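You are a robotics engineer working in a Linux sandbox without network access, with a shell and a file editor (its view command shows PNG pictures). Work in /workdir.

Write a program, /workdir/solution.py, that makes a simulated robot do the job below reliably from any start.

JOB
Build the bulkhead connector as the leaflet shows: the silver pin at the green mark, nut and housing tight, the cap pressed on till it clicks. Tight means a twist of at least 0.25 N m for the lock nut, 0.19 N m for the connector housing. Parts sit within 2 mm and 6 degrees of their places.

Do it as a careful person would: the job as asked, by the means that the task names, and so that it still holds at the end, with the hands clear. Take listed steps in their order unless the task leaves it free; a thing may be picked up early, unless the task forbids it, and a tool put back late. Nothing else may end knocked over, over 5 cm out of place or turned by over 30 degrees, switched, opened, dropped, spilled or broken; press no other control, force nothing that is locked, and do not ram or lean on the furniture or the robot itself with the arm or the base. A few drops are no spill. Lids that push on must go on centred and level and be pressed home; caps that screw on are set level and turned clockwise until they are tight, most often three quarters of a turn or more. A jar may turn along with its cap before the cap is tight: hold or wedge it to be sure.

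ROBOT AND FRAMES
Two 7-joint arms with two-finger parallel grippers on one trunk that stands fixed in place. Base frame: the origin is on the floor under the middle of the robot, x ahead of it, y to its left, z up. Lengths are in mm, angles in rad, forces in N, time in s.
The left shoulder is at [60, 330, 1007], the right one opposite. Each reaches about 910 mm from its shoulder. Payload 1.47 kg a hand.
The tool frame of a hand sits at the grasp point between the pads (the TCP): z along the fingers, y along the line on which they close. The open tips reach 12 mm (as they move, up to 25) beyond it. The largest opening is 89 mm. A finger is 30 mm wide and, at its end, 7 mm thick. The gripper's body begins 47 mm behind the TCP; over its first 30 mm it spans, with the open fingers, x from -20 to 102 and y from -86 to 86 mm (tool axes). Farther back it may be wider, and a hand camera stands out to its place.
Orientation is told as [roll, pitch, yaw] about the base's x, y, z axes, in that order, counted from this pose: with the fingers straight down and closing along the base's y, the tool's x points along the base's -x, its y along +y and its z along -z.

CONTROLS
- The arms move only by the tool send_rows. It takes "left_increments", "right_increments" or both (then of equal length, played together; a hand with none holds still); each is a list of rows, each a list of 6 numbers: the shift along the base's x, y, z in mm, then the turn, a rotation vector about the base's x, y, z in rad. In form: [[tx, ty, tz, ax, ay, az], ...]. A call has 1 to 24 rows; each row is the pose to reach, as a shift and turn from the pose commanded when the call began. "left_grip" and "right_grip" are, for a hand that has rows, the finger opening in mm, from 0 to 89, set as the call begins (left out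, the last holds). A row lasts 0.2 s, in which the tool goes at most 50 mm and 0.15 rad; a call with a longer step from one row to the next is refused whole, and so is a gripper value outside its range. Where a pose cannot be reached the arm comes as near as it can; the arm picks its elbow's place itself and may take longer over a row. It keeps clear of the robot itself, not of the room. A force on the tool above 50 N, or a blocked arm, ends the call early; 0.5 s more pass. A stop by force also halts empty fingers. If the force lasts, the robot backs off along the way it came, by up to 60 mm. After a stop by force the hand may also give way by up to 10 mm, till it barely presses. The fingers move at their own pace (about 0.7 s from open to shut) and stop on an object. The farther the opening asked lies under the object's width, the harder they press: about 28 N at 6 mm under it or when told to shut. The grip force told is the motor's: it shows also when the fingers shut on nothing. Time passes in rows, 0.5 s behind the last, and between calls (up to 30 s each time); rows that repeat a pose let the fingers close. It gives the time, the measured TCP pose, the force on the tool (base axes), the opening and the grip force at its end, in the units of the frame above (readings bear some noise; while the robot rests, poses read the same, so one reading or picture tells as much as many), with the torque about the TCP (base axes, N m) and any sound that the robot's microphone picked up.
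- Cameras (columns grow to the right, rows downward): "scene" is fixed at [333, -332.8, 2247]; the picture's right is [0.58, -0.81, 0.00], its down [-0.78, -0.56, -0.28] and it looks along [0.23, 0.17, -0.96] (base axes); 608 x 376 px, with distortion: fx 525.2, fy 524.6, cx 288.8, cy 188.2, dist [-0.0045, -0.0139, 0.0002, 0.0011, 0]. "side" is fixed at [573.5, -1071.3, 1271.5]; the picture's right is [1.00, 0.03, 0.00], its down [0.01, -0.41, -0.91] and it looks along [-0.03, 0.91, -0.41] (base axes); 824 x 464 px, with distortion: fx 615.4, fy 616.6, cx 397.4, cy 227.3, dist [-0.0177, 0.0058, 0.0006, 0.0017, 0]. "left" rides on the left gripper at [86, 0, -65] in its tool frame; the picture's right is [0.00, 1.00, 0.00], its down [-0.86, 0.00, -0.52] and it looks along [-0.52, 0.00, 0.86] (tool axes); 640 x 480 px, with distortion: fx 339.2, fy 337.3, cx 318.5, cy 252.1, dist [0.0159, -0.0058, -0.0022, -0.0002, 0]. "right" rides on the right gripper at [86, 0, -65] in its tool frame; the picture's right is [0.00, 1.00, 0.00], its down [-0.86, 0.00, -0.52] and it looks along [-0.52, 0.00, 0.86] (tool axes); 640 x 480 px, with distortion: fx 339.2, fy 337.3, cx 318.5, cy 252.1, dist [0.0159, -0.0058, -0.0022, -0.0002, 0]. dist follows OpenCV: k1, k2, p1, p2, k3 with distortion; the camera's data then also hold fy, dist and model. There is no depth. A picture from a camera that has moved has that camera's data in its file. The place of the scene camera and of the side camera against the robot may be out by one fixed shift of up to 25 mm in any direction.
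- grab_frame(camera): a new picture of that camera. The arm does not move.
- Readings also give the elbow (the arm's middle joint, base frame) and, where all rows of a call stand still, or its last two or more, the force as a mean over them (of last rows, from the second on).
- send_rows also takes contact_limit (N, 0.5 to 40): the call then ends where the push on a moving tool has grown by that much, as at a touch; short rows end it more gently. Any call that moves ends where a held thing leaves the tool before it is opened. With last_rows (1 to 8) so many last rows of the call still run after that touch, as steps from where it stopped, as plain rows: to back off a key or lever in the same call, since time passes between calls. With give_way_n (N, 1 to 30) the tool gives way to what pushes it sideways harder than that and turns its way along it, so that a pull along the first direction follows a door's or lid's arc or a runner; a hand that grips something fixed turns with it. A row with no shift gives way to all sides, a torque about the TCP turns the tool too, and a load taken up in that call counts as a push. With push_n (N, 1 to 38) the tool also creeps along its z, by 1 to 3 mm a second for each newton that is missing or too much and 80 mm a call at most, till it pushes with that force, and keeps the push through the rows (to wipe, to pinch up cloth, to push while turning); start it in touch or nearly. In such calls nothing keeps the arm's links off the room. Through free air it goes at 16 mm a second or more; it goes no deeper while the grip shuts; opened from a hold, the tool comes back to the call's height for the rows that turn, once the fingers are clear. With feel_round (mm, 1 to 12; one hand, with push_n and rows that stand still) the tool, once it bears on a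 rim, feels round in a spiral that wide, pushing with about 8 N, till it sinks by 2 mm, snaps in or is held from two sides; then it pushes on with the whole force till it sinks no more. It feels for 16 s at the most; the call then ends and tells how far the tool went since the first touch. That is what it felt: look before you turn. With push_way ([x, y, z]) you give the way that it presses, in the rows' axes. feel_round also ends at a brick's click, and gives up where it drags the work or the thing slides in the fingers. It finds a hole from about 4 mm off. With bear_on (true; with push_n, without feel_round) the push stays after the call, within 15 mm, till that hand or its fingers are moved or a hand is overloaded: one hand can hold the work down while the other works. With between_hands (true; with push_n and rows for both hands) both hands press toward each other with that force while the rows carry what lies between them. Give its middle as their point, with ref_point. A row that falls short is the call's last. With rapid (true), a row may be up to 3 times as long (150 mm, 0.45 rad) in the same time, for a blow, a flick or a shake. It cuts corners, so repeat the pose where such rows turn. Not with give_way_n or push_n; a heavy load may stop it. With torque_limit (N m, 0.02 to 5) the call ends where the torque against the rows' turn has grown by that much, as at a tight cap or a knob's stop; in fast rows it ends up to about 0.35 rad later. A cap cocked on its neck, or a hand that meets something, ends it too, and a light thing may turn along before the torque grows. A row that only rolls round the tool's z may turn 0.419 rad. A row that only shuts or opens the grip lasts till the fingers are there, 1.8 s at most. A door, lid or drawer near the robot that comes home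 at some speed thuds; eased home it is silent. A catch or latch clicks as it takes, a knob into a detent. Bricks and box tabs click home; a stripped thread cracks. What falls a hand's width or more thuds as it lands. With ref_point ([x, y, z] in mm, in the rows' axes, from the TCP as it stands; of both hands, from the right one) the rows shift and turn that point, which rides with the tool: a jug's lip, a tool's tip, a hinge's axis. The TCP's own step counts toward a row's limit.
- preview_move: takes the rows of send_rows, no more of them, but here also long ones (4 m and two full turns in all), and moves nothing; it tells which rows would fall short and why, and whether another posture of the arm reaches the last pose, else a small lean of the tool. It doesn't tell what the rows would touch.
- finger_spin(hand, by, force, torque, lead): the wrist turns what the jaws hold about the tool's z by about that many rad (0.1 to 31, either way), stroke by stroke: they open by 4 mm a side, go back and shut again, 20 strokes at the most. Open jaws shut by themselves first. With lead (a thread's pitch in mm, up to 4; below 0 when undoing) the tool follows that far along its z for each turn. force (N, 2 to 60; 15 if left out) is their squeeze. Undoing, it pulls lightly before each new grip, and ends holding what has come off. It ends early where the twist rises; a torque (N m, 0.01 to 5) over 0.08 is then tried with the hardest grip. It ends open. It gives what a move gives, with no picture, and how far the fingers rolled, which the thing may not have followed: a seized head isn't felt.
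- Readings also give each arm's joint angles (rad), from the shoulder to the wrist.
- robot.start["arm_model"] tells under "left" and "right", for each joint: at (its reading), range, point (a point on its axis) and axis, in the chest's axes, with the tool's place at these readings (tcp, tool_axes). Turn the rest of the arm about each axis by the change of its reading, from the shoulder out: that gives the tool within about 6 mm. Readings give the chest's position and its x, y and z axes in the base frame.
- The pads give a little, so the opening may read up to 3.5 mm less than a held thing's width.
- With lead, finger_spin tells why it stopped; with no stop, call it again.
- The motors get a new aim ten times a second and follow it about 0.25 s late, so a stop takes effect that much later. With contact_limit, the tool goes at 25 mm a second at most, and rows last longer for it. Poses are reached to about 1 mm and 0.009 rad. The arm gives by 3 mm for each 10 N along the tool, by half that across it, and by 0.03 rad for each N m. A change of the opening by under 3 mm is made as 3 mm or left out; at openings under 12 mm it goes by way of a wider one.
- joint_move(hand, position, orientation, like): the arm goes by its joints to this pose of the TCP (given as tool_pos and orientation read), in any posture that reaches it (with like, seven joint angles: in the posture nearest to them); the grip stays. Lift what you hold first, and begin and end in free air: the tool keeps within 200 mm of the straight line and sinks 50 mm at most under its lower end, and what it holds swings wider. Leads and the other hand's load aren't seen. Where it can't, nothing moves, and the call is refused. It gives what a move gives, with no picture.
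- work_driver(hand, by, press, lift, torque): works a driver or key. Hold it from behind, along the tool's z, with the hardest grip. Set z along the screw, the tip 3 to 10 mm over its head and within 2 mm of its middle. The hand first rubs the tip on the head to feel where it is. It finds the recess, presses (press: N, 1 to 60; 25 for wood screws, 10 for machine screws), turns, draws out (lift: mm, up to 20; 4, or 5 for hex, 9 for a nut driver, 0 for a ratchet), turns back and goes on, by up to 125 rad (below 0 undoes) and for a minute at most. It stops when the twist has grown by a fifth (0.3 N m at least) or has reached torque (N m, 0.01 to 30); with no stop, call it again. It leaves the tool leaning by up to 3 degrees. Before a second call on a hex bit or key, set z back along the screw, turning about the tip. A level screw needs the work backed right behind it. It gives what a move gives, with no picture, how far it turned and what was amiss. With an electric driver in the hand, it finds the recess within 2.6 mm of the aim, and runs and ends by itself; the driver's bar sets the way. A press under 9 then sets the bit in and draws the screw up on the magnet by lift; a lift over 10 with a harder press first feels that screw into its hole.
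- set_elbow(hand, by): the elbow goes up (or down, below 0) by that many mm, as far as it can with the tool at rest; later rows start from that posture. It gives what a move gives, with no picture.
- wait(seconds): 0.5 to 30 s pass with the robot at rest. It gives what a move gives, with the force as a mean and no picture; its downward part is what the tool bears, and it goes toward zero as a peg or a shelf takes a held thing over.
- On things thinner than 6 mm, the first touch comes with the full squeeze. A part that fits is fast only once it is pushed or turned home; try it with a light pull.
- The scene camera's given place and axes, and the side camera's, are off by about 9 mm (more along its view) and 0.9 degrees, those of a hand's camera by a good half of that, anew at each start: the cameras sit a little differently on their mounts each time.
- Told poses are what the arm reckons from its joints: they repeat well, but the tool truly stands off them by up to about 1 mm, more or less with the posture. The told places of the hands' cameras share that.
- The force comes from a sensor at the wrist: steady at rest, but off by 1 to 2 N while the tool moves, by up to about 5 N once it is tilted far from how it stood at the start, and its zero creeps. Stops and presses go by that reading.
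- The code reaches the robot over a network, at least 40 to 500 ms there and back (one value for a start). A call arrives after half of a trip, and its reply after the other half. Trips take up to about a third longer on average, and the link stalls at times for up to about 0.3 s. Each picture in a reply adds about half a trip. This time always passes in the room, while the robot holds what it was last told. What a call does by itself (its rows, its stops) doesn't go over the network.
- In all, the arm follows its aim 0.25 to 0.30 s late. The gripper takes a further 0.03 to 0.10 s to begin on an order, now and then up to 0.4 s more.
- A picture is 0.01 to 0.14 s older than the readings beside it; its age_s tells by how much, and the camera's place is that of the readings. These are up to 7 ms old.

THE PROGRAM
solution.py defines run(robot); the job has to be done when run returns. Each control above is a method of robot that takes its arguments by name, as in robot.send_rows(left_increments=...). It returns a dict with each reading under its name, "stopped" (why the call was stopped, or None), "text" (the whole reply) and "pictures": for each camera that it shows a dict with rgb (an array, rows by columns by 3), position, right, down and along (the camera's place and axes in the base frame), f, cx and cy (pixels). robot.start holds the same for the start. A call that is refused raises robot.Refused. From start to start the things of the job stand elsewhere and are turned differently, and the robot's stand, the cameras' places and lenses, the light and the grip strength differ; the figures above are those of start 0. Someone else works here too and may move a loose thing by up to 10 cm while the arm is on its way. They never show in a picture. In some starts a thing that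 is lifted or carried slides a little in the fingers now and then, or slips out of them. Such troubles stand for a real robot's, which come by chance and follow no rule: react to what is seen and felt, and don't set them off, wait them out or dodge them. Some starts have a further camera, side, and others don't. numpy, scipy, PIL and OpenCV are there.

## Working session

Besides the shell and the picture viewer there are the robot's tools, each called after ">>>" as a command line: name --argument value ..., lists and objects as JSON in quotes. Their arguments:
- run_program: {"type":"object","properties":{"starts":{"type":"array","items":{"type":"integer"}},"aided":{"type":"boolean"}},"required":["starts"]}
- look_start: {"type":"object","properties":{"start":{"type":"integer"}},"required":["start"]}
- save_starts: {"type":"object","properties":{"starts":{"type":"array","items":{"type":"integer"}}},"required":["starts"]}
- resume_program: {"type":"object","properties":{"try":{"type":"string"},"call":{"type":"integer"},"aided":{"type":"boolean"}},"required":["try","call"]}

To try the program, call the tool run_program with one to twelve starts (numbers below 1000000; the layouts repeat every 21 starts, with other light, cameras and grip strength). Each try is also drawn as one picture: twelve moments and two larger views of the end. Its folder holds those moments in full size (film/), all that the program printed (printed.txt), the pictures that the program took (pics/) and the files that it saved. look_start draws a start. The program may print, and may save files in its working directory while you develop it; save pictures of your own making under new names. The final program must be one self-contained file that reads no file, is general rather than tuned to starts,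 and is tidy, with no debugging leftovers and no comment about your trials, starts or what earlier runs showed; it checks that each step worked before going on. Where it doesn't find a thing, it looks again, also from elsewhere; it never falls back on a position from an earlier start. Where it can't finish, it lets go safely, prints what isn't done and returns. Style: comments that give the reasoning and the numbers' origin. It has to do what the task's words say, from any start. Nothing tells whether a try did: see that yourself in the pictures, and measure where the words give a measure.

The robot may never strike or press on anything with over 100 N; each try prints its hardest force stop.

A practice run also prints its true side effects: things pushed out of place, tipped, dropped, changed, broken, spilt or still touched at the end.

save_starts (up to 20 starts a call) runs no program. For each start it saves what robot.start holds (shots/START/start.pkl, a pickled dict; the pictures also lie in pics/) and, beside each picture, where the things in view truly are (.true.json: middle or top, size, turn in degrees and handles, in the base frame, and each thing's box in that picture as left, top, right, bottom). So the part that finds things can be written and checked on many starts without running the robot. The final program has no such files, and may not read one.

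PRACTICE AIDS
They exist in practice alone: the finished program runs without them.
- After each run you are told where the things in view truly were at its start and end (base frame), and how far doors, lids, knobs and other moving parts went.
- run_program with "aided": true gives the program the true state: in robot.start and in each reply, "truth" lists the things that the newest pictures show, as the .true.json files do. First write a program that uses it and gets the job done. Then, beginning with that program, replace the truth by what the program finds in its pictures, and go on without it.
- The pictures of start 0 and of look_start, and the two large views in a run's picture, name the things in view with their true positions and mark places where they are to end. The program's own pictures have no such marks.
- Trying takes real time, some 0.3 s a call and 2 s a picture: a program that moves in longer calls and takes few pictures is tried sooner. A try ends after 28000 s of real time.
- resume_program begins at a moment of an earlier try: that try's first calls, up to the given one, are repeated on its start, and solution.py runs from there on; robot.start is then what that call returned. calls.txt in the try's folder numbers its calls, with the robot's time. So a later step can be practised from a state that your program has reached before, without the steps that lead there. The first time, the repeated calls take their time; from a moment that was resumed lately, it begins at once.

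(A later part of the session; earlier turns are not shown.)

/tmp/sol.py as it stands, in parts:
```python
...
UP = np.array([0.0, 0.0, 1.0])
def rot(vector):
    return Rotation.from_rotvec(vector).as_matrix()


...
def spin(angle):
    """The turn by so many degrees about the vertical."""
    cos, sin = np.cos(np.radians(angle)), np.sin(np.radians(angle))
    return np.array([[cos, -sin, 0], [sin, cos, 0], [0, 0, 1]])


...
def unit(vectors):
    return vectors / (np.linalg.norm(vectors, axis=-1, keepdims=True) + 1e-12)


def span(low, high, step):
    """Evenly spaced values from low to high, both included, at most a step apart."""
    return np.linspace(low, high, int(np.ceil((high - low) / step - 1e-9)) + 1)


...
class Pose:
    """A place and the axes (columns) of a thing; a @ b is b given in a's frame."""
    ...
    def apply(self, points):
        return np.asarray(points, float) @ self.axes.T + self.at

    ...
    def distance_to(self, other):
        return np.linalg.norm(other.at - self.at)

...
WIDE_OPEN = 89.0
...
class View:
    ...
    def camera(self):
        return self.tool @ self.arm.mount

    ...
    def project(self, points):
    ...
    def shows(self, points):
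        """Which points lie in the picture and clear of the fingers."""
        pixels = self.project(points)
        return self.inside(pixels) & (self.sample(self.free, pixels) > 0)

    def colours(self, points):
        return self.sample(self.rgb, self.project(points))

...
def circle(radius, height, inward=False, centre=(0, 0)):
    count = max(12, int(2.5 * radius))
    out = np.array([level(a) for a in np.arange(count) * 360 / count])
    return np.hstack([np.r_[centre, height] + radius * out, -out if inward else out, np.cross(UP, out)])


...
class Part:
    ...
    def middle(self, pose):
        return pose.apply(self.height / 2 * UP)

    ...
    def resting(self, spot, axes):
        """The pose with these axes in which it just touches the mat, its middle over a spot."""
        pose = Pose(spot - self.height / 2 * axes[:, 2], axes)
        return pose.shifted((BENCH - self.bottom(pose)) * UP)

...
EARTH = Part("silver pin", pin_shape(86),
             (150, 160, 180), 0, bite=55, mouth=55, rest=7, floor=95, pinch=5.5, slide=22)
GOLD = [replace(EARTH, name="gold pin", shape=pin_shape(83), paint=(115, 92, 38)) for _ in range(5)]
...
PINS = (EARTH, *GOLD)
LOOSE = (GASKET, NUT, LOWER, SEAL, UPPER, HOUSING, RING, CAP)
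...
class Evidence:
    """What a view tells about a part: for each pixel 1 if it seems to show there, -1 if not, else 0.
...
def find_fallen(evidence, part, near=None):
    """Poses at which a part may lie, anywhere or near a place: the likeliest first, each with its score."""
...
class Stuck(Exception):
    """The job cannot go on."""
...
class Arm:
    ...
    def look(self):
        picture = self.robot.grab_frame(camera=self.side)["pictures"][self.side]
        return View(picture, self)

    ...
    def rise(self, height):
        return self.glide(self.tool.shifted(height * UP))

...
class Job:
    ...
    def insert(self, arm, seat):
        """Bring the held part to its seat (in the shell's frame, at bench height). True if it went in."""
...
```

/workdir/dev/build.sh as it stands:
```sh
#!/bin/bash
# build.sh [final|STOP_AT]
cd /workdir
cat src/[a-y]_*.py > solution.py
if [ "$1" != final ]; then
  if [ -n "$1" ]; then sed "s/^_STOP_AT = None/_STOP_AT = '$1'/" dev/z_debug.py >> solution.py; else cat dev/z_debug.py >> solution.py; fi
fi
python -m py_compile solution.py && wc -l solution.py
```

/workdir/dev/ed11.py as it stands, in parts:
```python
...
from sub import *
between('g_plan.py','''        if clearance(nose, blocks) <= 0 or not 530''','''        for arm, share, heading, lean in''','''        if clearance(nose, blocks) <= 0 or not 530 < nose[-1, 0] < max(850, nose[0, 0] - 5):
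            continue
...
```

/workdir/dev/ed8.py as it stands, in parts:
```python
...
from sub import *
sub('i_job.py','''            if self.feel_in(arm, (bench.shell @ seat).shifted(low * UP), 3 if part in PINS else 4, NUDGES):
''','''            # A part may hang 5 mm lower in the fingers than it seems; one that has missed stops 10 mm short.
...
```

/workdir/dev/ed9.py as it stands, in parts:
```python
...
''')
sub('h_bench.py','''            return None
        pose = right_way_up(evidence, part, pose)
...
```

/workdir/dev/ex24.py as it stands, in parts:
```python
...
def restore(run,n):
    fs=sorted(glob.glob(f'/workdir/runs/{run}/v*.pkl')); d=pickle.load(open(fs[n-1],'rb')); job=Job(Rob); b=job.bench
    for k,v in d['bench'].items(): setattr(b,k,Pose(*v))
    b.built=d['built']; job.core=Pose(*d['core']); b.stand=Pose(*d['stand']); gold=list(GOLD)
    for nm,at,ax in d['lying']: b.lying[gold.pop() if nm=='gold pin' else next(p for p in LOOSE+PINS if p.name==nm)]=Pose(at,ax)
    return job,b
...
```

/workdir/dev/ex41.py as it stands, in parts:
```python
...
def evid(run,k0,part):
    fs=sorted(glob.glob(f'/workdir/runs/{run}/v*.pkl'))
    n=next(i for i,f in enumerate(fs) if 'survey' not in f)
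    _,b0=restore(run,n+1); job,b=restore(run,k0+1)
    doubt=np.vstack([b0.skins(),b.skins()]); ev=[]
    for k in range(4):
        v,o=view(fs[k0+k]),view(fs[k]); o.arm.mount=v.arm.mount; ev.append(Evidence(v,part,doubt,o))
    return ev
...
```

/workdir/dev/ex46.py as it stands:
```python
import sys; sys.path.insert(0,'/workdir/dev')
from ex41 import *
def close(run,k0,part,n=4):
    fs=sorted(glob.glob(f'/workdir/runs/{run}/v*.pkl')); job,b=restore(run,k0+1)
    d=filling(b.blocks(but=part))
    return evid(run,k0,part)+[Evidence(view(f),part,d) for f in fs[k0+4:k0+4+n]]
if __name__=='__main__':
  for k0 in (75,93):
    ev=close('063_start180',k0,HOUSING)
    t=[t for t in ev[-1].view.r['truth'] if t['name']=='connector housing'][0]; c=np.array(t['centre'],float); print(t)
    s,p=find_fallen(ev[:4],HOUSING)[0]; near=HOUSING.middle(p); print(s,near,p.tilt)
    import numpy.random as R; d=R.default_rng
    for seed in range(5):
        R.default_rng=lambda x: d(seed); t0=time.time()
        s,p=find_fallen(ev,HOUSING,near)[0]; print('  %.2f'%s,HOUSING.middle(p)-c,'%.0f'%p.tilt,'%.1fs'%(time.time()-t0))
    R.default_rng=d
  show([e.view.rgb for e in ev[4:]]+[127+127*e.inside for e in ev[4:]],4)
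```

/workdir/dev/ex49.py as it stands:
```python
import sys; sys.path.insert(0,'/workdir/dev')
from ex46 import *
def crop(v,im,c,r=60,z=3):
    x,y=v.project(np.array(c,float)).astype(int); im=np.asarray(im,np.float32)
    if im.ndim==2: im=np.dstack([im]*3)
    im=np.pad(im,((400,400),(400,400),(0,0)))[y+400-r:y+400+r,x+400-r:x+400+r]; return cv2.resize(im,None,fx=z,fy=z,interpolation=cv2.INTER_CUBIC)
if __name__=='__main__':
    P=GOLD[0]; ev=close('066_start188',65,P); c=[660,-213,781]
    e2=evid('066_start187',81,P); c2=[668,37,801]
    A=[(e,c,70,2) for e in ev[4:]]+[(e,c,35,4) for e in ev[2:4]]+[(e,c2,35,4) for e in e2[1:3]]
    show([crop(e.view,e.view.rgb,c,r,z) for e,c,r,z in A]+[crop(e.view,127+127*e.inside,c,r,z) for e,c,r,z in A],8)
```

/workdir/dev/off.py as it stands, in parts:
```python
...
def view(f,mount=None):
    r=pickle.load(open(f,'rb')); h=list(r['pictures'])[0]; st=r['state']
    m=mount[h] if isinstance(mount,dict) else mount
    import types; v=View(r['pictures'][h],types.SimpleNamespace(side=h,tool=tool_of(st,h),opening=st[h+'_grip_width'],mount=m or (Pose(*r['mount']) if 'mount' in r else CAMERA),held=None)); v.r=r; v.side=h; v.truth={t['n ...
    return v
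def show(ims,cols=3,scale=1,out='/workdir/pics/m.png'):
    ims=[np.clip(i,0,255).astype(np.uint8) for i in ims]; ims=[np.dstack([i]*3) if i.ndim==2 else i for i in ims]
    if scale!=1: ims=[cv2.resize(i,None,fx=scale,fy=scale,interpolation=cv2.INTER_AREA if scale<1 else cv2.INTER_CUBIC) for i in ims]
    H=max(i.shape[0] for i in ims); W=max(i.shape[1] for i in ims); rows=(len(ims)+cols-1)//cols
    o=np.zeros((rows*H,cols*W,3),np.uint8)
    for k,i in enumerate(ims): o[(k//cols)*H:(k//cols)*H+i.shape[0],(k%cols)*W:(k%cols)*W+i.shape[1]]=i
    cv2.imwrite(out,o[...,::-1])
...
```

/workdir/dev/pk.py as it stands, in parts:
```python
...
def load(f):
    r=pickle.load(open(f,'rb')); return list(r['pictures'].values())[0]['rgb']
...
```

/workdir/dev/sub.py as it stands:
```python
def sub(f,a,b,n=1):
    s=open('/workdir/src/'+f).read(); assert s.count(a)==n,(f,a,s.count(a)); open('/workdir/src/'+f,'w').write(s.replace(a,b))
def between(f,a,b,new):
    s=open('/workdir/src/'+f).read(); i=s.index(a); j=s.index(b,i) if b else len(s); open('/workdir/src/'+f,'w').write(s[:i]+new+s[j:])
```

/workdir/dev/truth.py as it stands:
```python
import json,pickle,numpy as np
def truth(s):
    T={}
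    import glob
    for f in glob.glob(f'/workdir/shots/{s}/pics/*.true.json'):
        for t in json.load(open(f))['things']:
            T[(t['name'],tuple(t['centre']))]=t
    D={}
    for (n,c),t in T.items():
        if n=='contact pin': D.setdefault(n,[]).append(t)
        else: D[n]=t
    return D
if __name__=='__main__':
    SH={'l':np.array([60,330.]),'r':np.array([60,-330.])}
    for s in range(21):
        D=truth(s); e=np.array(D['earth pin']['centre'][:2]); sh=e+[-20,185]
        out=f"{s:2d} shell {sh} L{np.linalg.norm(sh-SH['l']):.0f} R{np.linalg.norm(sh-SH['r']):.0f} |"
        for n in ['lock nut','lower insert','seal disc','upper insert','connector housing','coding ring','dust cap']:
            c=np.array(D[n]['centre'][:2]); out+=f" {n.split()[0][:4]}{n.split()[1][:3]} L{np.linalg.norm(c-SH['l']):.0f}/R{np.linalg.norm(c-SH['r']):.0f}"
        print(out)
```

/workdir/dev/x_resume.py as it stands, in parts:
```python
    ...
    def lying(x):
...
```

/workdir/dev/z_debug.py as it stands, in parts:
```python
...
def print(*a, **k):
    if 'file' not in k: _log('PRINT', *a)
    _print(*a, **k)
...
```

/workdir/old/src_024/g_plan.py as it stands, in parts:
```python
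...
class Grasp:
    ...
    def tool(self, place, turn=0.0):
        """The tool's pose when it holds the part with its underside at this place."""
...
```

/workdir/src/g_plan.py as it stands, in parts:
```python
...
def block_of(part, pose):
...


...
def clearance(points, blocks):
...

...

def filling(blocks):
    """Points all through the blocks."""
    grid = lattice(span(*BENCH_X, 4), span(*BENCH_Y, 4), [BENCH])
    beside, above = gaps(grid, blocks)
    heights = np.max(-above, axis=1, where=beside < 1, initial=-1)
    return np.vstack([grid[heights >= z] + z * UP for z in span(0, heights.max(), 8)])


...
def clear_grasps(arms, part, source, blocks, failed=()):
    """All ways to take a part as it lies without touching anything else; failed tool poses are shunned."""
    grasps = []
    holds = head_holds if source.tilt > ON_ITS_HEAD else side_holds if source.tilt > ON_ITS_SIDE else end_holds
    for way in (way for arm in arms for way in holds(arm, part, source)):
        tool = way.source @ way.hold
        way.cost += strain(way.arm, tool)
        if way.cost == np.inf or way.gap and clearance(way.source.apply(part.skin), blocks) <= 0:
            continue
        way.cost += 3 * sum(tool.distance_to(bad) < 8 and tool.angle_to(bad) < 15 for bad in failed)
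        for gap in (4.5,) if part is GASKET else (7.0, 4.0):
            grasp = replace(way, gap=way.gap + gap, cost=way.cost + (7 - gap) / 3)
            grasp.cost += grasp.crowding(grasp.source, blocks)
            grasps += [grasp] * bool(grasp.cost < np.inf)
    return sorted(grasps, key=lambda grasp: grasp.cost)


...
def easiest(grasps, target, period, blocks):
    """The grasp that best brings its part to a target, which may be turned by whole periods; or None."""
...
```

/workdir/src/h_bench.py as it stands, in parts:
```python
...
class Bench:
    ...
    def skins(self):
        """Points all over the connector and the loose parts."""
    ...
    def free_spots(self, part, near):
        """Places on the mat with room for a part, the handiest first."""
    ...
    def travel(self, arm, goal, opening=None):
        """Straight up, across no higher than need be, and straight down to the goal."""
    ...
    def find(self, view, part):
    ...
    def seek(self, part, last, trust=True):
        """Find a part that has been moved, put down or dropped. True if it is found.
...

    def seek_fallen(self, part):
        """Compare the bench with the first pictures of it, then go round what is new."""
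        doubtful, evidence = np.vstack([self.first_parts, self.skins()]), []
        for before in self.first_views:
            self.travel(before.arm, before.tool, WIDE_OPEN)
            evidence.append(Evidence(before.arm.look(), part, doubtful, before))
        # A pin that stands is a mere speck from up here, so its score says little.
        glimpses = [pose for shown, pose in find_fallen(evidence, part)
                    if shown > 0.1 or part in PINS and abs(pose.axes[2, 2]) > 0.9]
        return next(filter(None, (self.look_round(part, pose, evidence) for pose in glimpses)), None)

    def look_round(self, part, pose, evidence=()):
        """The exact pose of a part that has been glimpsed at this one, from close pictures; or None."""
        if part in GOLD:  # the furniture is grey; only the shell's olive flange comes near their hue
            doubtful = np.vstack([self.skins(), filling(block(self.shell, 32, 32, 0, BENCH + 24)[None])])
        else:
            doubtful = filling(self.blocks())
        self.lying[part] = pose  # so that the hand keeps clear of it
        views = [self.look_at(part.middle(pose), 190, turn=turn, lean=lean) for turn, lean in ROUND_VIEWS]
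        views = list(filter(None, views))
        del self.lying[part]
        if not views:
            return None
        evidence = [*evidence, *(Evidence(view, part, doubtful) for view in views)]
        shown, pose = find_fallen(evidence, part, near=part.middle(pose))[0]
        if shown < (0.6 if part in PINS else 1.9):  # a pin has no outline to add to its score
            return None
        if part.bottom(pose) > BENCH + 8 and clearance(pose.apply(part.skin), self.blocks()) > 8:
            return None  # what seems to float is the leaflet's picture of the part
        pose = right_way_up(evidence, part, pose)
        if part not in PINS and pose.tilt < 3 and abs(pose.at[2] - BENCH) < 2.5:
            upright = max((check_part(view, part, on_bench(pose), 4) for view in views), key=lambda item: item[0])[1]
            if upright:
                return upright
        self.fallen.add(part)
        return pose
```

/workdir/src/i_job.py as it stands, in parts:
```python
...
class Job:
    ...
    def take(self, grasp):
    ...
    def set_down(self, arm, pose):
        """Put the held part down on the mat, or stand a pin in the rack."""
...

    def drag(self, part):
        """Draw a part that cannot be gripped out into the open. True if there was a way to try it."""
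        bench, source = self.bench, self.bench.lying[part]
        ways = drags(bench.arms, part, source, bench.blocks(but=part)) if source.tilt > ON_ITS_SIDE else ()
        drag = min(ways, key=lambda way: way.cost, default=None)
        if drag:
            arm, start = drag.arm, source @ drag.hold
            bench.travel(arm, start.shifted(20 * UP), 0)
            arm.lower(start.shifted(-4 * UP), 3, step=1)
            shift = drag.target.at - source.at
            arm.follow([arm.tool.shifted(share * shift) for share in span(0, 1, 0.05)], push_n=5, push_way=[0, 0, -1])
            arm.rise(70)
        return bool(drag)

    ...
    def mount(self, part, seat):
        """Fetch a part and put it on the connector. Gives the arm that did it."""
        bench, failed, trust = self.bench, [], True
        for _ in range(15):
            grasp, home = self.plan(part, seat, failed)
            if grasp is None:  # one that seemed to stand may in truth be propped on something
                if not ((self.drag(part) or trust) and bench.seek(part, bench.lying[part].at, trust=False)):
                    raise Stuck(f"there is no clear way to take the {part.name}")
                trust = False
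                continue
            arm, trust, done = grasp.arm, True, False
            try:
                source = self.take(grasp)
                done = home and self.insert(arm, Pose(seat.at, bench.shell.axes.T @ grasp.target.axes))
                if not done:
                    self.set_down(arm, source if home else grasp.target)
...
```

```bash
cd /workdir && grep -E "look v.*seek_fallen" runs/071_start193/log.txt | tail -4; grep -E "look v.*seek_fallen" runs/071_start194/log.txt | tail -4; dev/build.sh; cat > dev/ex52.py <<'EOF'
import sys,re; sys.path.insert(0,'/workdir/dev')
from ex49 import *
def k0(run): return int([l for l in open(f'/workdir/runs/{run}/log.txt') if 'seek_fallen' in l and 'look v' in l][-4].split()[1][1:4])-1
ev=evid('071_start193',k0('071_start193'),GOLD[0]); e2=evid('071_start194',k0('071_start194'),EARTH)
A=[ev[2],ev[3],e2[2]]
show([e.view.rgb for e in A]+[np.dstack([127+127*e.inside]*3) for e in A],3)
EOF
python dev/ex52.py
```

```text
  look v059_pins_seek_fallen call 326
  look v060_pins_seek_fallen call 328
  look v061_pins_seek_fallen call 331
  look v062_pins_seek_fallen call 333
  look v036_pins_seek_fallen call 208
  look v037_pins_seek_fallen call 210
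  look v038_pins_seek_fallen call 213
  look v039_pins_seek_fallen call 215
1985 solution.py
```

View /workdir/pics/m.png

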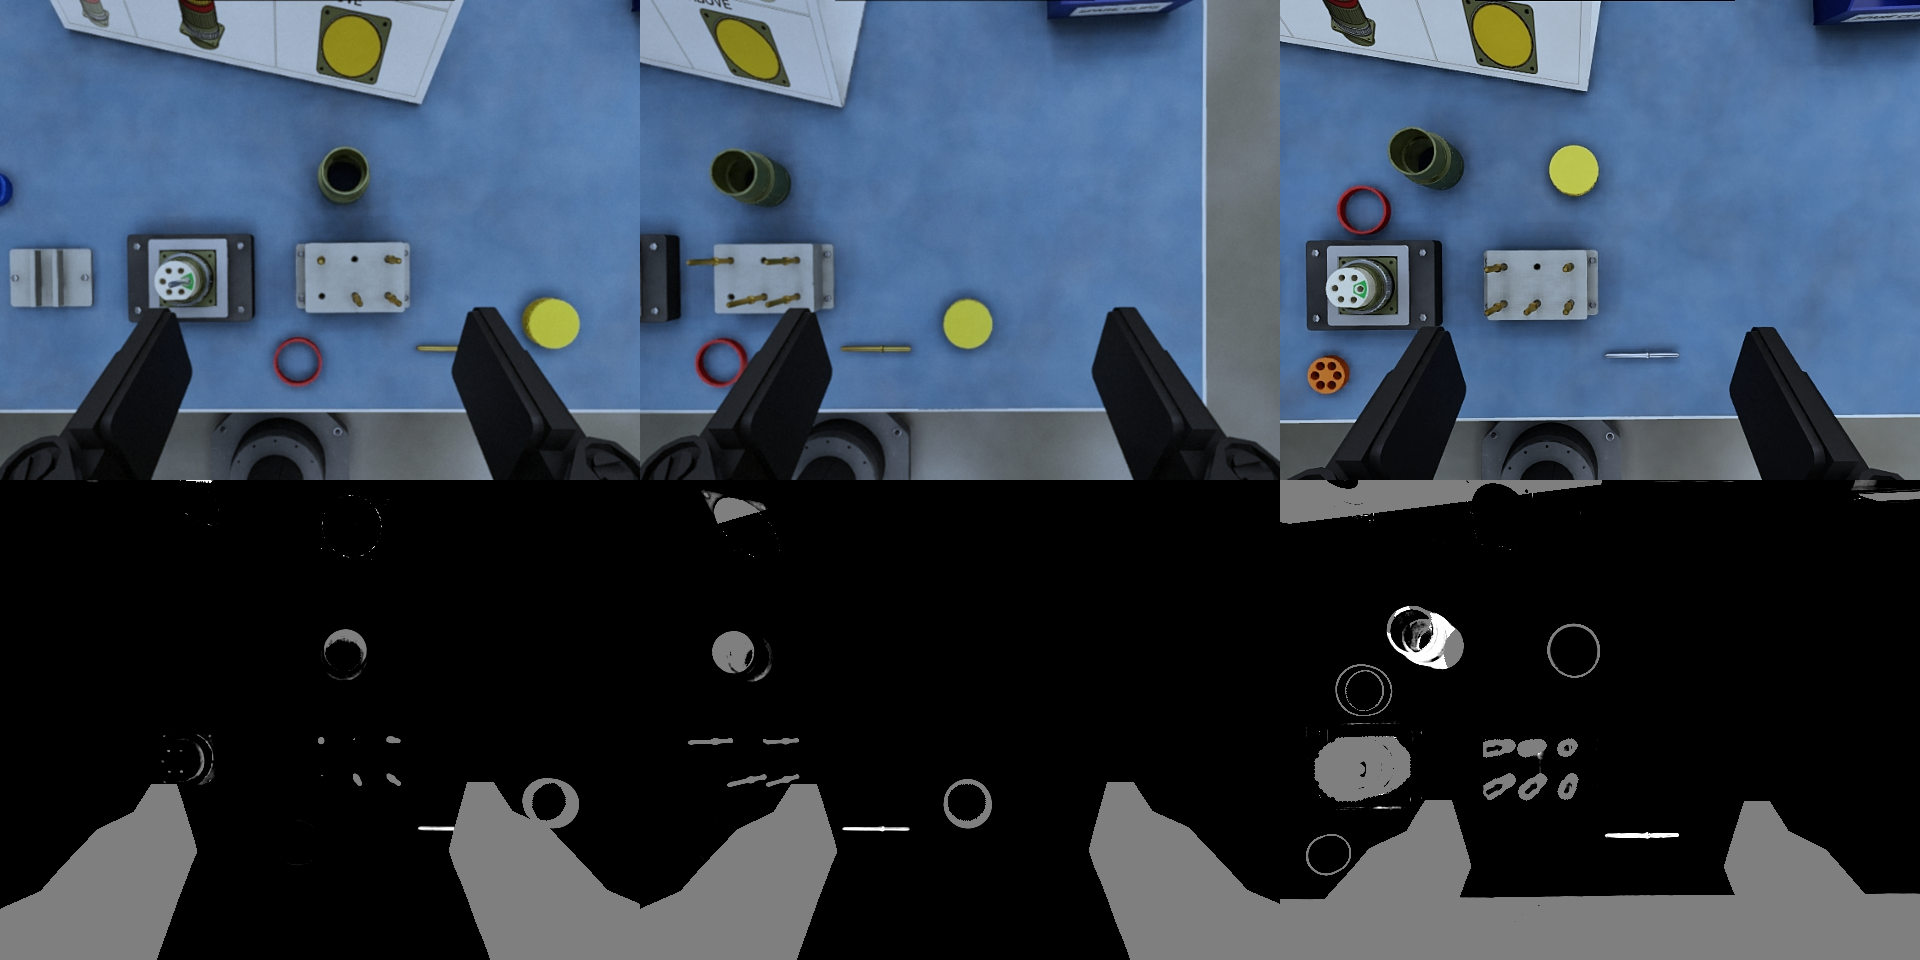

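```bash
cd /workdir && python - <<'EOF'
import sys; sys.path.insert(0,'dev')
from sub import *
between('h_bench.py','    def seek_fallen(','    def look_round(','''    def seek_fallen(self, part):
        """Compare the bench with the first pictures of it, then go round what is new."""
        views = []
        for before in self.first_views:
            self.travel(before.arm, before.tool, WIDE_OPEN)
            views.append(before.arm.look())
        self.review(views)
        doubtful = np.vstack([self.first_parts, self.skins()])
        evidence = [Evidence(view, part, doubtful, before) for view, before in zip(views, self.first_views)]
        # From up here a pin is a mere streak or speck, so its score says little.
        glimpses = [pose for shown, pose in find_fallen(evidence, part) if shown > 0.1 or part in PINS]
        return next(filter(None, (self.look_round(part, pose, evidence) for pose in glimpses)), None)

    def review(self, views):
        """Note which parts have been moved meanwhile: they are in the way elsewhere, and pass for new."""
        for part, last in self.lying.items():
            if part in LOOSE and part not in self.fallen:
                pose = max((self.find(view, part) for view in views), key=lambda item: item[0])[1]
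                self.lying[part] = pose if pose and pose.distance_to(last) > 6 else last

''')
sub('g_plan.py','''        if way.cost == np.inf or way.gap and clearance(way.source.apply(part.skin), blocks) <= 0:
            continue
''','''        # A pin that the pads swing into line must not flick anything away.
        if way.cost == np.inf or way.gap and clearance(swept(part, source, way.source), blocks) < 6:
            continue
''')
sub('g_plan.py','''def filling(blocks):''','''def swept(part, start, end):
    """Points that a part passes on the straight way between two poses, once it has left the first."""
    start, end = start.apply(part.cloud), end.apply(part.cloud)
    return np.vstack([start + share * (end - start) for share in (0.3, 0.5, 0.75, 1)])


def filling(blocks):''')
sub('i_job.py','''    def drag(self, part):''','''    def make_room(self, part):
        """Set aside a loose part that stands close to one that cannot be gripped. True if there was one."""
        bench, skin = self.bench, self.bench.lying[part].apply(part.skin)
        for other, source in bench.lying.items():
            if other is part or other in PINS or clearance(skin, block_of(other, source)[None]) > 30:
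                continue
            blocks = bench.blocks(but=other)
            grasps = clear_grasps(bench.arms, other, source, blocks)
            targets = [other.resting(spot, source.axes) for spot in bench.free_spots(other, source.at)
                       if np.linalg.norm(skin - spot, axis=1).min() > 90]
            grasp = next(filter(None, (easiest(grasps, target, 1, blocks) for target in targets)), None)
            if grasp:
                with contextlib.suppress(Missed):
                    self.take(grasp)
                    self.set_down(grasp.arm, grasp.target)
                grasp.arm.rise(70)
                if not bench.seek(other, grasp.arm.tool.at):
                    raise Stuck(f"the {other.name} is lost")
                return True
        return False

    def drag(self, part):''')
sub('i_job.py','''                if not ((self.drag(part) or trust) and bench.seek(part, bench.lying[part].at, trust=False)):
''','''                changed = self.make_room(part) or self.drag(part)
                if not ((changed or trust) and bench.seek(part, bench.lying[part].at, trust=False)):
''')
EOF
grep -n -A3 "FORCED" runs/071_start197/log.txt | tail -4;  grep -n -B8 "look v036" runs/071_start194/log.txt | cut -c1-150;  grep -n -A2 "FORCED gold pin 0.2" runs/071_start199/log.txt; grep -E "holes" runs/071_start197/log.txt | tail -1
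```

```text
265:PRINT FORCED gold pin 0.6; looking again
266-  look v074_pins_look_at call 402
267-  look v075_pins_seek_fallen call 405
268-  look v076_pins_seek_fallen call 407
120- take silver pin right h39 lean 15 -> h-90 lean 19 gap 4 [692.2 -22.6 750. ] yaw 130.3 tilt 93.8 to [ 580.  -157.5  744.1] cost 6.5 spare 50 159
121-    r lower t480 n17 [717.3  -2.3 770.5] e [-0.3 -0.2  0.2] h39 F [0.8 0.  0.1] Mz 0.0 w 14.3 0.0 
122-    r take t481 n2 [717.4  -2.  769.4] e [ 0.1  0.3 -0.1] h39 F [1.  0.1 0.1] Mz 0.0 w 14.3 0.0 
123-    r grip t482 n1 [717.4  -2.  769.4] e [0. 0. 0.] h39 F [1.  0.2 0. ] Mz 0.0 w 6.1 26.8 
124-  set_down [ 580.  -157.5  744.1] yaw 0.0 tilt 90.0
125-    r lower t500 n18 [ 580.2 -188.9  768.2] e [-0.1 -0.2  8.6] h-89 F [ 1.5 -0.4  0. ] Mz -0.08 w 6.1 27.4 ['stopped in row 15 (right hand): F']
126-    r grip t501 n1 [ 580.3 -188.7  768.6] e [0.1 0.2 0.4] h-89 F [ 1.5 -0.3  0.4] Mz -0.07 w 16.0 0.1 
127-  look v035_pins_look_at call 205
128:  look v036_pins_seek_fallen call 208
255:PRINT FORCED gold pin 0.2; looking again
256-  look v071_pins_look_at call 382
257-  look v072_pins_seek_fallen call 385
  holes ['silver pin', 'gold pin', None, 'gold pin', 'gold pin', 'gold pin']
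```

```bash
cd /workdir && sed -n '/FORCED gold pin 0.3/,/FORCED gold pin 0.6/p' runs/071_start197/log.txt | cut -c1-200 | head -60; python - <<'EOF'
import pickle,glob
for f in sorted(glob.glob('/workdir/runs/071_start197/v*.pkl'))[55:73]:
    d=pickle.load(open(f,'rb')); print(f.split('/')[-1],[(x['centre'],x['tilt']) for x in d['truth'] if x['name']=='contact pin' and (x['tilt']>5 or x['centre'][2]>790)])
EOF
```

```text
PRINT FORCED gold pin 0.3; looking again
  look v057_pins_look_at call 313
  look v058_pins_seek_fallen call 316
  look v059_pins_seek_fallen call 318
  look v060_pins_seek_fallen call 321
  look v061_pins_seek_fallen call 323
  find_fallen 0.21 4 [608.2 -75.  746.3] tilt 86
  find_fallen 0.18 4 [981.   47.8 766.8] tilt 54
  find_fallen 0.03 4 [1008.4  199.3  791. ] tilt 51
  look v062_pins_look_at call 326
  look v063_pins_look_at call 329
  look v064_pins_look_at call 333
  look v065_pins_look_at call 336
  find_fallen 0.94 8 [608.8 -77.8 745.4] tilt 89
  SEEK gold pin trust True True fallen True [589.5 -41.7 746.3] yaw 24.4 tilt 91.3 axis h-62 err [-0.2  0.2  1.4] dyaw 0.0 truetilt 88 cpu 7
 take gold pin right h118 lean 32 -> h127 lean -59 gap 7 [589.5 -41.7 746.3] yaw 24.4 tilt 91.3 to [ 645.2 -149.1  744. ] cost 8.5 spare 87 145
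    r lower t860 n18 [ 626.1 -109.1  769.7] e [0.4 0.3 2. ] h118 F [-0.3  0.4 -0.3] Mz -0.01 w 19.5 0.1 ['stopped in row 18 (right hand): F']
    r take t862 n2 [ 626.1 -109.1  769.7] e [0. 0. 1.] h118 F [-0.7  0.3  1.8] Mz 0.01 w 19.5 0.3 
    r grip t863 n1 [ 626.4 -109.4  769.3] e [ 0.3 -0.3 -0.4] h118 F [0.4 0.3 1.4] Mz 0.01 w 6.0 24.0 
  set_down [ 645.2 -149.1  744. ] yaw 108.9 tilt 0.0
    r lower t881 n24 [ 630.4 -130.   830.2] e [ 0.4 -0.3  0.6] h127 F [-0.5 -0.3 -0.5] Mz 0.05 w 6.0 24.2 
    r grip t882 n1 [ 630.4 -130.   830.2] e [0. 0. 0.] h127 F [-0.5 -0.4 -0.4] Mz 0.07 w 16.0 0.0 
  look v066_pins_look_at call 354
  SEEK gold pin trust True True fallen False [ 645.5 -149.2  744. ] yaw 0.0 tilt 0.0 axis h0 err [ 0.5 -0.2  0. ] dyaw 0.0 truetilt 180 cpu 0
 take gold pin left h-35 lean 19 -> h-1 lean 19 gap 7 [ 645.5 -149.2  744. ] yaw 0.0 tilt 0.0 to [664.1  12.  780. ] cost 0.2 spare 50 111
  look v067_pins_take call 358
  resight [ 645.  -149.2  744.7] yaw 0.0 tilt 0.0 [0.79] err [ 0.  -0.2  0.7] dyaw 0.0 truetilt 180
    l lower t911 n14 [ 639.3 -145.8  828.2] e [-0.1 -0.6  0.3] h-35 F [ 1.2 -0.7  0.3] Mz 0.0 w 19.5 0.1 
    l grip t912 n1 [ 639.4 -145.8  828.5] e [0.1 0.  0.3] h-35 F [ 1.3 -0.3  0.2] Mz 0.0 w 6.0 24.3 
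  look v068_pins_insert call 364
  inhand gold pin moved [0. 0. 0.] [0. 0. 0.] [0.77, 0.79] | before err [ 0.2 -0.4  0.6] dyaw 0.0 truetilt 180 | after err [ 0.2 -0.4  0.6] dyaw 0.0 truetilt 180
  anchor [665.3   0.5 740. ] yaw -0.0 tilt 0.0 | shell [-0.7  0.2  0. ] yaw 0.2 tilt 0.0 [([665.0, 1.0], -90.0)] [1.0, 1.0]
    l lower t935 n59 [657.4  13.1 862.1] e [-0.2  0.1 -1.1] h-1 F [ 0.8 -0.2 -0.3] Mz 0.01 w 6.0 24.2 
    l grip t936 n1 [657.4  13.1 862.2] e [0.  0.  0.1] h-1 F [ 0.9 -0.4  0. ] Mz 0.02 w 16.0 0.1 
  look v069_pins_look_at call 372
  anchor [664.8  -0.  740. ] yaw -0.2 tilt 0.0 | shell [-0.7  0.3  0. ] yaw 0.2 tilt 0.0 [([665.0, 1.0], -90.0)] [1.0, 0.6]
  holes ['silver pin', None, None, 'gold pin', 'gold pin', 'gold pin']
 take gold pin right h25 lean 19 -> h59 lean 19 gap 7 [ 645.6 -221.3  744.4] yaw 0.0 tilt 0.0 to [674.   -6.2 780. ] cost 0.2 spare 208 96
  look v070_pins_take call 376
  resight [ 645.5 -220.7  745. ] yaw 0.0 tilt 0.0 [0.82] err [0.5 0.3 1. ] dyaw 0.0 truetilt 0
    r lower t954 n14 [ 639.3 -223.6  828.2] e [-0.  0.  0.] h25 F [-0.6  0.  -0.3] Mz -0.02 w 19.5 0.0 
    r grip t956 n1 [ 639.2 -223.6  828. ] e [-0.1  0.  -0.2] h25 F [-0.7  0.2 -0.3] Mz -0.01 w 6.0 23.9 
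  look v071_pins_insert call 382
  inhand gold pin moved [0. 0. 0.] [0. 0. 0.] [0.6, 0.82] | before err [ 1.  -0.8  0.4] dyaw 0.0 truetilt 0 | after err [ 1.  -0.8  0.4] dyaw 0.0 truetilt 0
  anchor [665.5  -0.1 740. ] yaw -0.1 tilt 0.0 | shell [-0.5  0.2  0. ] yaw 0.0 tilt 0.0 [([665.0, 1.0], -90.0)] [1.0, 1.0]
    r lower t978 n58 [671.6 -12.7 862.8] e [ 0.6 -0.6 -0.4] h59 F [-0.6  0.  -0.4] Mz -0.03 w 6.0 23.9 
    r grip t979 n1 [671.6 -12.6 863.1] e [0.  0.1 0.3] h59 F [-0.6 -0.3 -0.2] Mz -0.03 w 16.0 0.0 
  look v072_pins_look_at call 390
  anchor [665.2   0.1 740. ] yaw -0.0 tilt 0.0 | shell [-0.5  0.1  0. ] yaw -0.1 tilt 0.0 [([665.0, 1.0], -90.0)] [1.0, 0.6]
  holes ['silver pin', 'gold pin', None, 'gold pin', 'gold pin', 'gold pin']
 take gold pin right h5 lean 19 -> h29 lean 19 gap 7 [ 685.6 -221.3  744.4] yaw 0.0 tilt 0.0 to [674.8   6.  780. ] cost 0.0 spare 172 103
  look v073_pins_take call 393
  resight [ 685.7 -221.1  745.5] yaw 0.0 tilt 0.0 [0.86] err [ 0.7 -0.1  1.5] dyaw 0.0 truetilt 0
    r lower t993 n13 [ 678.9 -221.9  828.9] e [ 0.  -0.2  0.2] h5 F [-0.7 -0.2 -0.1] Mz -0.01 w 20.5 0.1 
    r grip t994 n1 [ 678.9 -221.9  829.1] e [0.  0.  0.2] h5 F [-1.  -0.2 -0.1] Mz -0.01 w 6.0 24.0 
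    r _ t999 n8 [ 673.2 -102.   949.2] e [-0.5  0.2 -0.6] h18 F [-0.9  0.2 -0.7] Mz -0.03 w 6.0 24.1 
    r _ t1001 n4 [671.8 -57.1 950.5] e [0.2 0.1 0.8] h23 F [-0.6  0.1 -0.2] Mz -0.04 w 18.0 0.0 ['heard: thud']
PRINT FORCED gold pin 0.6; looking again
v056_pins_take.pkl []
v057_pins_look_at.pkl [([609.0, -78.0, 744.0], 88)]
v058_pins_seek_fallen.pkl [([609.0, -78.0, 744.0], 88)]
v059_pins_seek_fallen.pkl [([609.0, -78.0, 744.0], 88)]
v060_pins_seek_fallen.pkl [([609.0, -78.0, 744.0], 88)]
v061_pins_seek_fallen.pkl [([609.0, -78.0, 744.0], 88)]
v062_pins_look_at.pkl [([609.0, -78.0, 744.0], 88)]
v063_pins_look_at.pkl [([609.0, -78.0, 744.0], 88)]
v064_pins_look_at.pkl [([609.0, -78.0, 744.0], 88)]
v065_pins_look_at.pkl [([609.0, -78.0, 744.0], 88)]
v066_pins_look_at.pkl [([645.0, -149.0, 785.0], 180)]
v067_pins_take.pkl [([645.0, -149.0, 785.0], 180)]
v068_pins_insert.pkl [([664.0, 13.0, 906.0], 180)]
v069_pins_look_at.pkl [([664.0, 13.0, 803.0], 180)]
v070_pins_take.pkl [([664.0, 13.0, 803.0], 180)]
v071_pins_insert.pkl [([664.0, 13.0, 803.0], 180), ([673.0, -6.0, 907.0], 0)]
v072_pins_look_at.pkl [([665.0, 13.0, 803.0], 179)]
v073_pins_take.pkl [([665.0, 13.0, 803.0], 179)]
```

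```bash
cd /workdir && dev/build.sh && cat > dev/ex53.py <<'EOF'
import sys,re; sys.path.insert(0,'/workdir/dev')
from ex49 import *
def cases():
    for log in sorted(glob.glob('/workdir/runs/0[4-9]*/log.txt')):
        run=log.split('/')[-2]; ks=[]; cl=[]; fs=sorted(glob.glob(f'/workdir/runs/{run}/v*.pkl'))
        for l in open(log):
            if l.startswith('  look v'):
                k=int(l.split()[1][1:4])
                if 'seek_fallen' in l: ks=(ks if len(ks)<4 else [])+[k]; cl=[]
                elif 'look_at' in l: cl.append(k)
            m=re.match(r'  SEEK (gold|silver) pin trust \w+ True fallen True \[(.*?)\] yaw \S+ tilt (\S+) axis h(\S+)',l)
            if m and len(ks)==4 and 1<=len(cl)<=4:
                at=np.array(m[2].split(),float); t,h=float(m[3]),float(m[4])
                yield run,ks,cl,(GOLD[0] if m[1]=='gold' else EARTH),Pose(at,spin(h)@rot([0,np.radians(t),0])),fs
            if l.startswith('  SEEK'): ks=[]
if __name__=='__main__':
    out=[]
    for run,ks,cl,part,pose,fs in cases():
        try:
            vs=[view(fs[k-1]) for k in cl]; job,b=restore(run,cl[0])
        except Exception as e: continue
        out.append((run,ks[0],part.name,pose.at,pose.axes,[fs[k-1] for k in cl]))
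    pickle.dump(out,open('/tmp/pincases.pkl','wb')); print(len(out))
EOF
python dev/ex53.py; cat dev/world.py
```

```text
2023 solution.py
131
"""offline Job in a layout's state just before a part is due"""
import sys; sys.path.insert(0,'/workdir/dev')
from off import *
from truth import truth
NAMES={GASKET:'flange gasket',NUT:'lock nut',LOWER:'lower insert',SEAL:'seal disc',UPPER:'upper insert',HOUSING:'connector housing',RING:'coding ring',CAP:'dust cap'}
ORDER=[GASKET,NUT,LOWER,*PINS,SEAL,UPPER,HOUSING,RING,CAP]
BUILT={GASKET:45,NUT:45,LOWER:45,EARTH:55,SEAL:93,UPPER:93,HOUSING:93,RING:98,CAP:98,**{g:93 for g in GOLD}}
class Rob: start=pickle.load(open('/workdir/shots/0/start.pkl','rb'))
Rob.start.setdefault('text','')
@functools.lru_cache(None)
def T(s): return truth(s)
def world(s,part):
    D=T(s); job=Job(Rob); b=job.bench; e=np.array(D['earth pin']['centre'][:2])
    sh=np.r_[e+[-20,185],BENCH]; b.fixture=b.shell=Pose(sh); b.rack=Pose(sh+[0,-185,0]); b.stand=Pose(sh+[0,170,0]); b.built=BUILT[part]
    pins=[D['earth pin']]+sorted(D['contact pin'],key=lambda t:np.linalg.norm(sh-t['centre']))
    for p in ORDER[ORDER.index(part):]:
        if p in PINS: b.lying[p]=Pose(np.r_[pins[PINS.index(p)]['centre'][:2],BENCH+4])
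        else: t=D[NAMES[p]]; b.lying[p]=Pose(np.r_[t['centre'][:2],BENCH+p.start],spin(t['yaw'] if p.period else 0))
    seat=job.hole((0,5,4,3,1,2)[PINS.index(part)]) if part in PINS else job.core if part.period else Pose(np.zeros(3))
    return job,seat
def desc(g,src):
    t,u=src@g.hold,g.target@g.hold; ln=lambda t:np.degrees(np.arcsin(t.axes[2,0]))
    return '%s h%.0f lean %.0f -> h%.0f lean %.0f gap %.0f to %s spare %.0f %.0f'%(g.arm.side,t.yaw,ln(t),u.yaw,ln(u),g.gap,g.target.at.round(),g.arm.spare(t),g.arm.spare(u))
if __name__=='__main__':
    for s in range(21):
        for p in ORDER:
            job,seat=world(s,p); t0=time.time()
            g,home=job.plan(p,seat,[]); r='NONE' if not g else None if home and g.cost<6 else (home,'%.1f'%g.cost,desc(g,job.bench.lying[p]))
            if r: print(s,p.name,job.bench.lying[p].at,r,'%.1fs'%(time.time()-t0))
```

```bash
cd /workdir && cat > dev/ex54.py <<'EOF'
import sys,re; sys.path.insert(0,'/workdir/dev')
from ex49 import *
C=pickle.load(open('/tmp/pincases.pkl','rb')); S=[]
for run,k,name,at,ax,fs in C:
    part=GOLD[0] if name=='gold pin' else EARTH; pose=Pose(at,ax); vs=[view(f) for f in fs]
    zs=span(22,64,0.5); strips=[]
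    for v in vs:
        side=unit(np.cross(ax[:,2],part.middle(pose)-v.camera.at))
        pts=pose.apply(zs[:,None]*UP)[:,None]+span(-6,6,0.5)[:,None]*side
        strips.append((v.colours(pts),v.shows(pts),np.linalg.norm(np.cross(ax[:,2],unit(part.middle(pose)-v.camera.at)))))
    S.append((run,k,name,pose.tilt,strips))
pickle.dump(S,open('/tmp/pinstrips.pkl','wb'))
EOF
python dev/ex54.py; cat > dev/ex55.py <<'EOF'
import pickle,numpy as np
S=pickle.load(open('/tmp/pinstrips.pkl','rb')); zs=np.arange(22,64.01,.5); out=[]
for run,k,name,tilt,strips in S:
    H=83 if name=='gold pin' else 86; tot=0
    for c,sh,sine in strips:
        L=np.log(c[:,4:-4].sum(-1)+60); g=np.zeros_like(L); g[4:-4]=np.abs(2*L[4:-4]-L[:-8]-L[8:]); tot=tot+(g*sh[:,4:-4]).mean(1)
    a=tot[np.abs(zs-48.5)<=4].max(); b=tot[np.abs(zs-(H-48.5))<=4].max()
    out.append((a/b,run,k,name,round(tilt),len(strips),zs[np.argmax(tot)]))
out.sort()
for o in out[:22]: print('%.2f'%o[0],*o[1:])
print(np.percentile([o[0] for o in out],[25,50,75]))
EOF
python dev/ex55.py
```

```text
0.07 071_start197 58 gold pin 91 4 31.5
0.28 066_start191 64 gold pin 70 4 29.5
0.68 066_start186 31 silver pin 65 4 33.0
0.80 042_start105 50 gold pin 63 4 24.5
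0.99 071_start195 45 silver pin 89 4 60.0
1.04 066_start183 40 silver pin 78 4 24.0
1.84 045_start114 21 silver pin 63 4 45.5
2.45 045_start112 46 gold pin 86 4 50.0
2.60 046_start118 29 gold pin 88 4 47.0
2.92 071_start192 95 gold pin 87 4 48.5
3.26 070_start188 2 gold pin 3 4 45.0
3.31 066_start190 63 gold pin 89 4 51.0
3.32 069_start187 2 gold pin 2 4 43.0
3.70 046_start117 23 silver pin 91 4 48.5
3.80 066_start182 150 gold pin 92 4 50.5
3.84 071_start195 59 gold pin 3 4 45.0
4.05 071_start196 44 gold pin 62 4 48.0
4.08 045_start115 21 silver pin 95 4 51.0
4.14 045_start117 23 silver pin 88 4 46.5
4.17 042_start105 117 gold pin 89 3 47.5
4.21 071_start197 84 gold pin 87 3 48.5
4.24 046_start114 44 gold pin 88 4 49.5
[ 5.30821037  6.82262993 11.63636303]
```

```bash
cd /workdir && cat >> dev/ex55.py <<'EOF'
import sys; sys.path.insert(0,'/workdir/dev')
from ex49 import *
C={(c[0],c[1]):c for c in pickle.load(open('/tmp/pincases.pkl','rb'))}; ims=[]
for o in out[:6]:
    run,k,name,at,ax,fs=C[o[1],o[2]]; part=GOLD[0] if name=='gold pin' else EARTH; pose=Pose(at,ax)
    for f in fs:
        v=view(f); im=v.rgb.copy()
        for z,col in((0,(255,0,0)),(48,(0,255,0)),(part.height,(255,255,255))): cv2.circle(im,tuple(v.project(pose.apply(z*UP)).round().astype(int).tolist()),10,col,1)
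        ims.append(crop(v,im,part.middle(pose),90,1.3))
show(ims,8)
EOF
python dev/ex55.py >/dev/null
```

```text
(no output)
```

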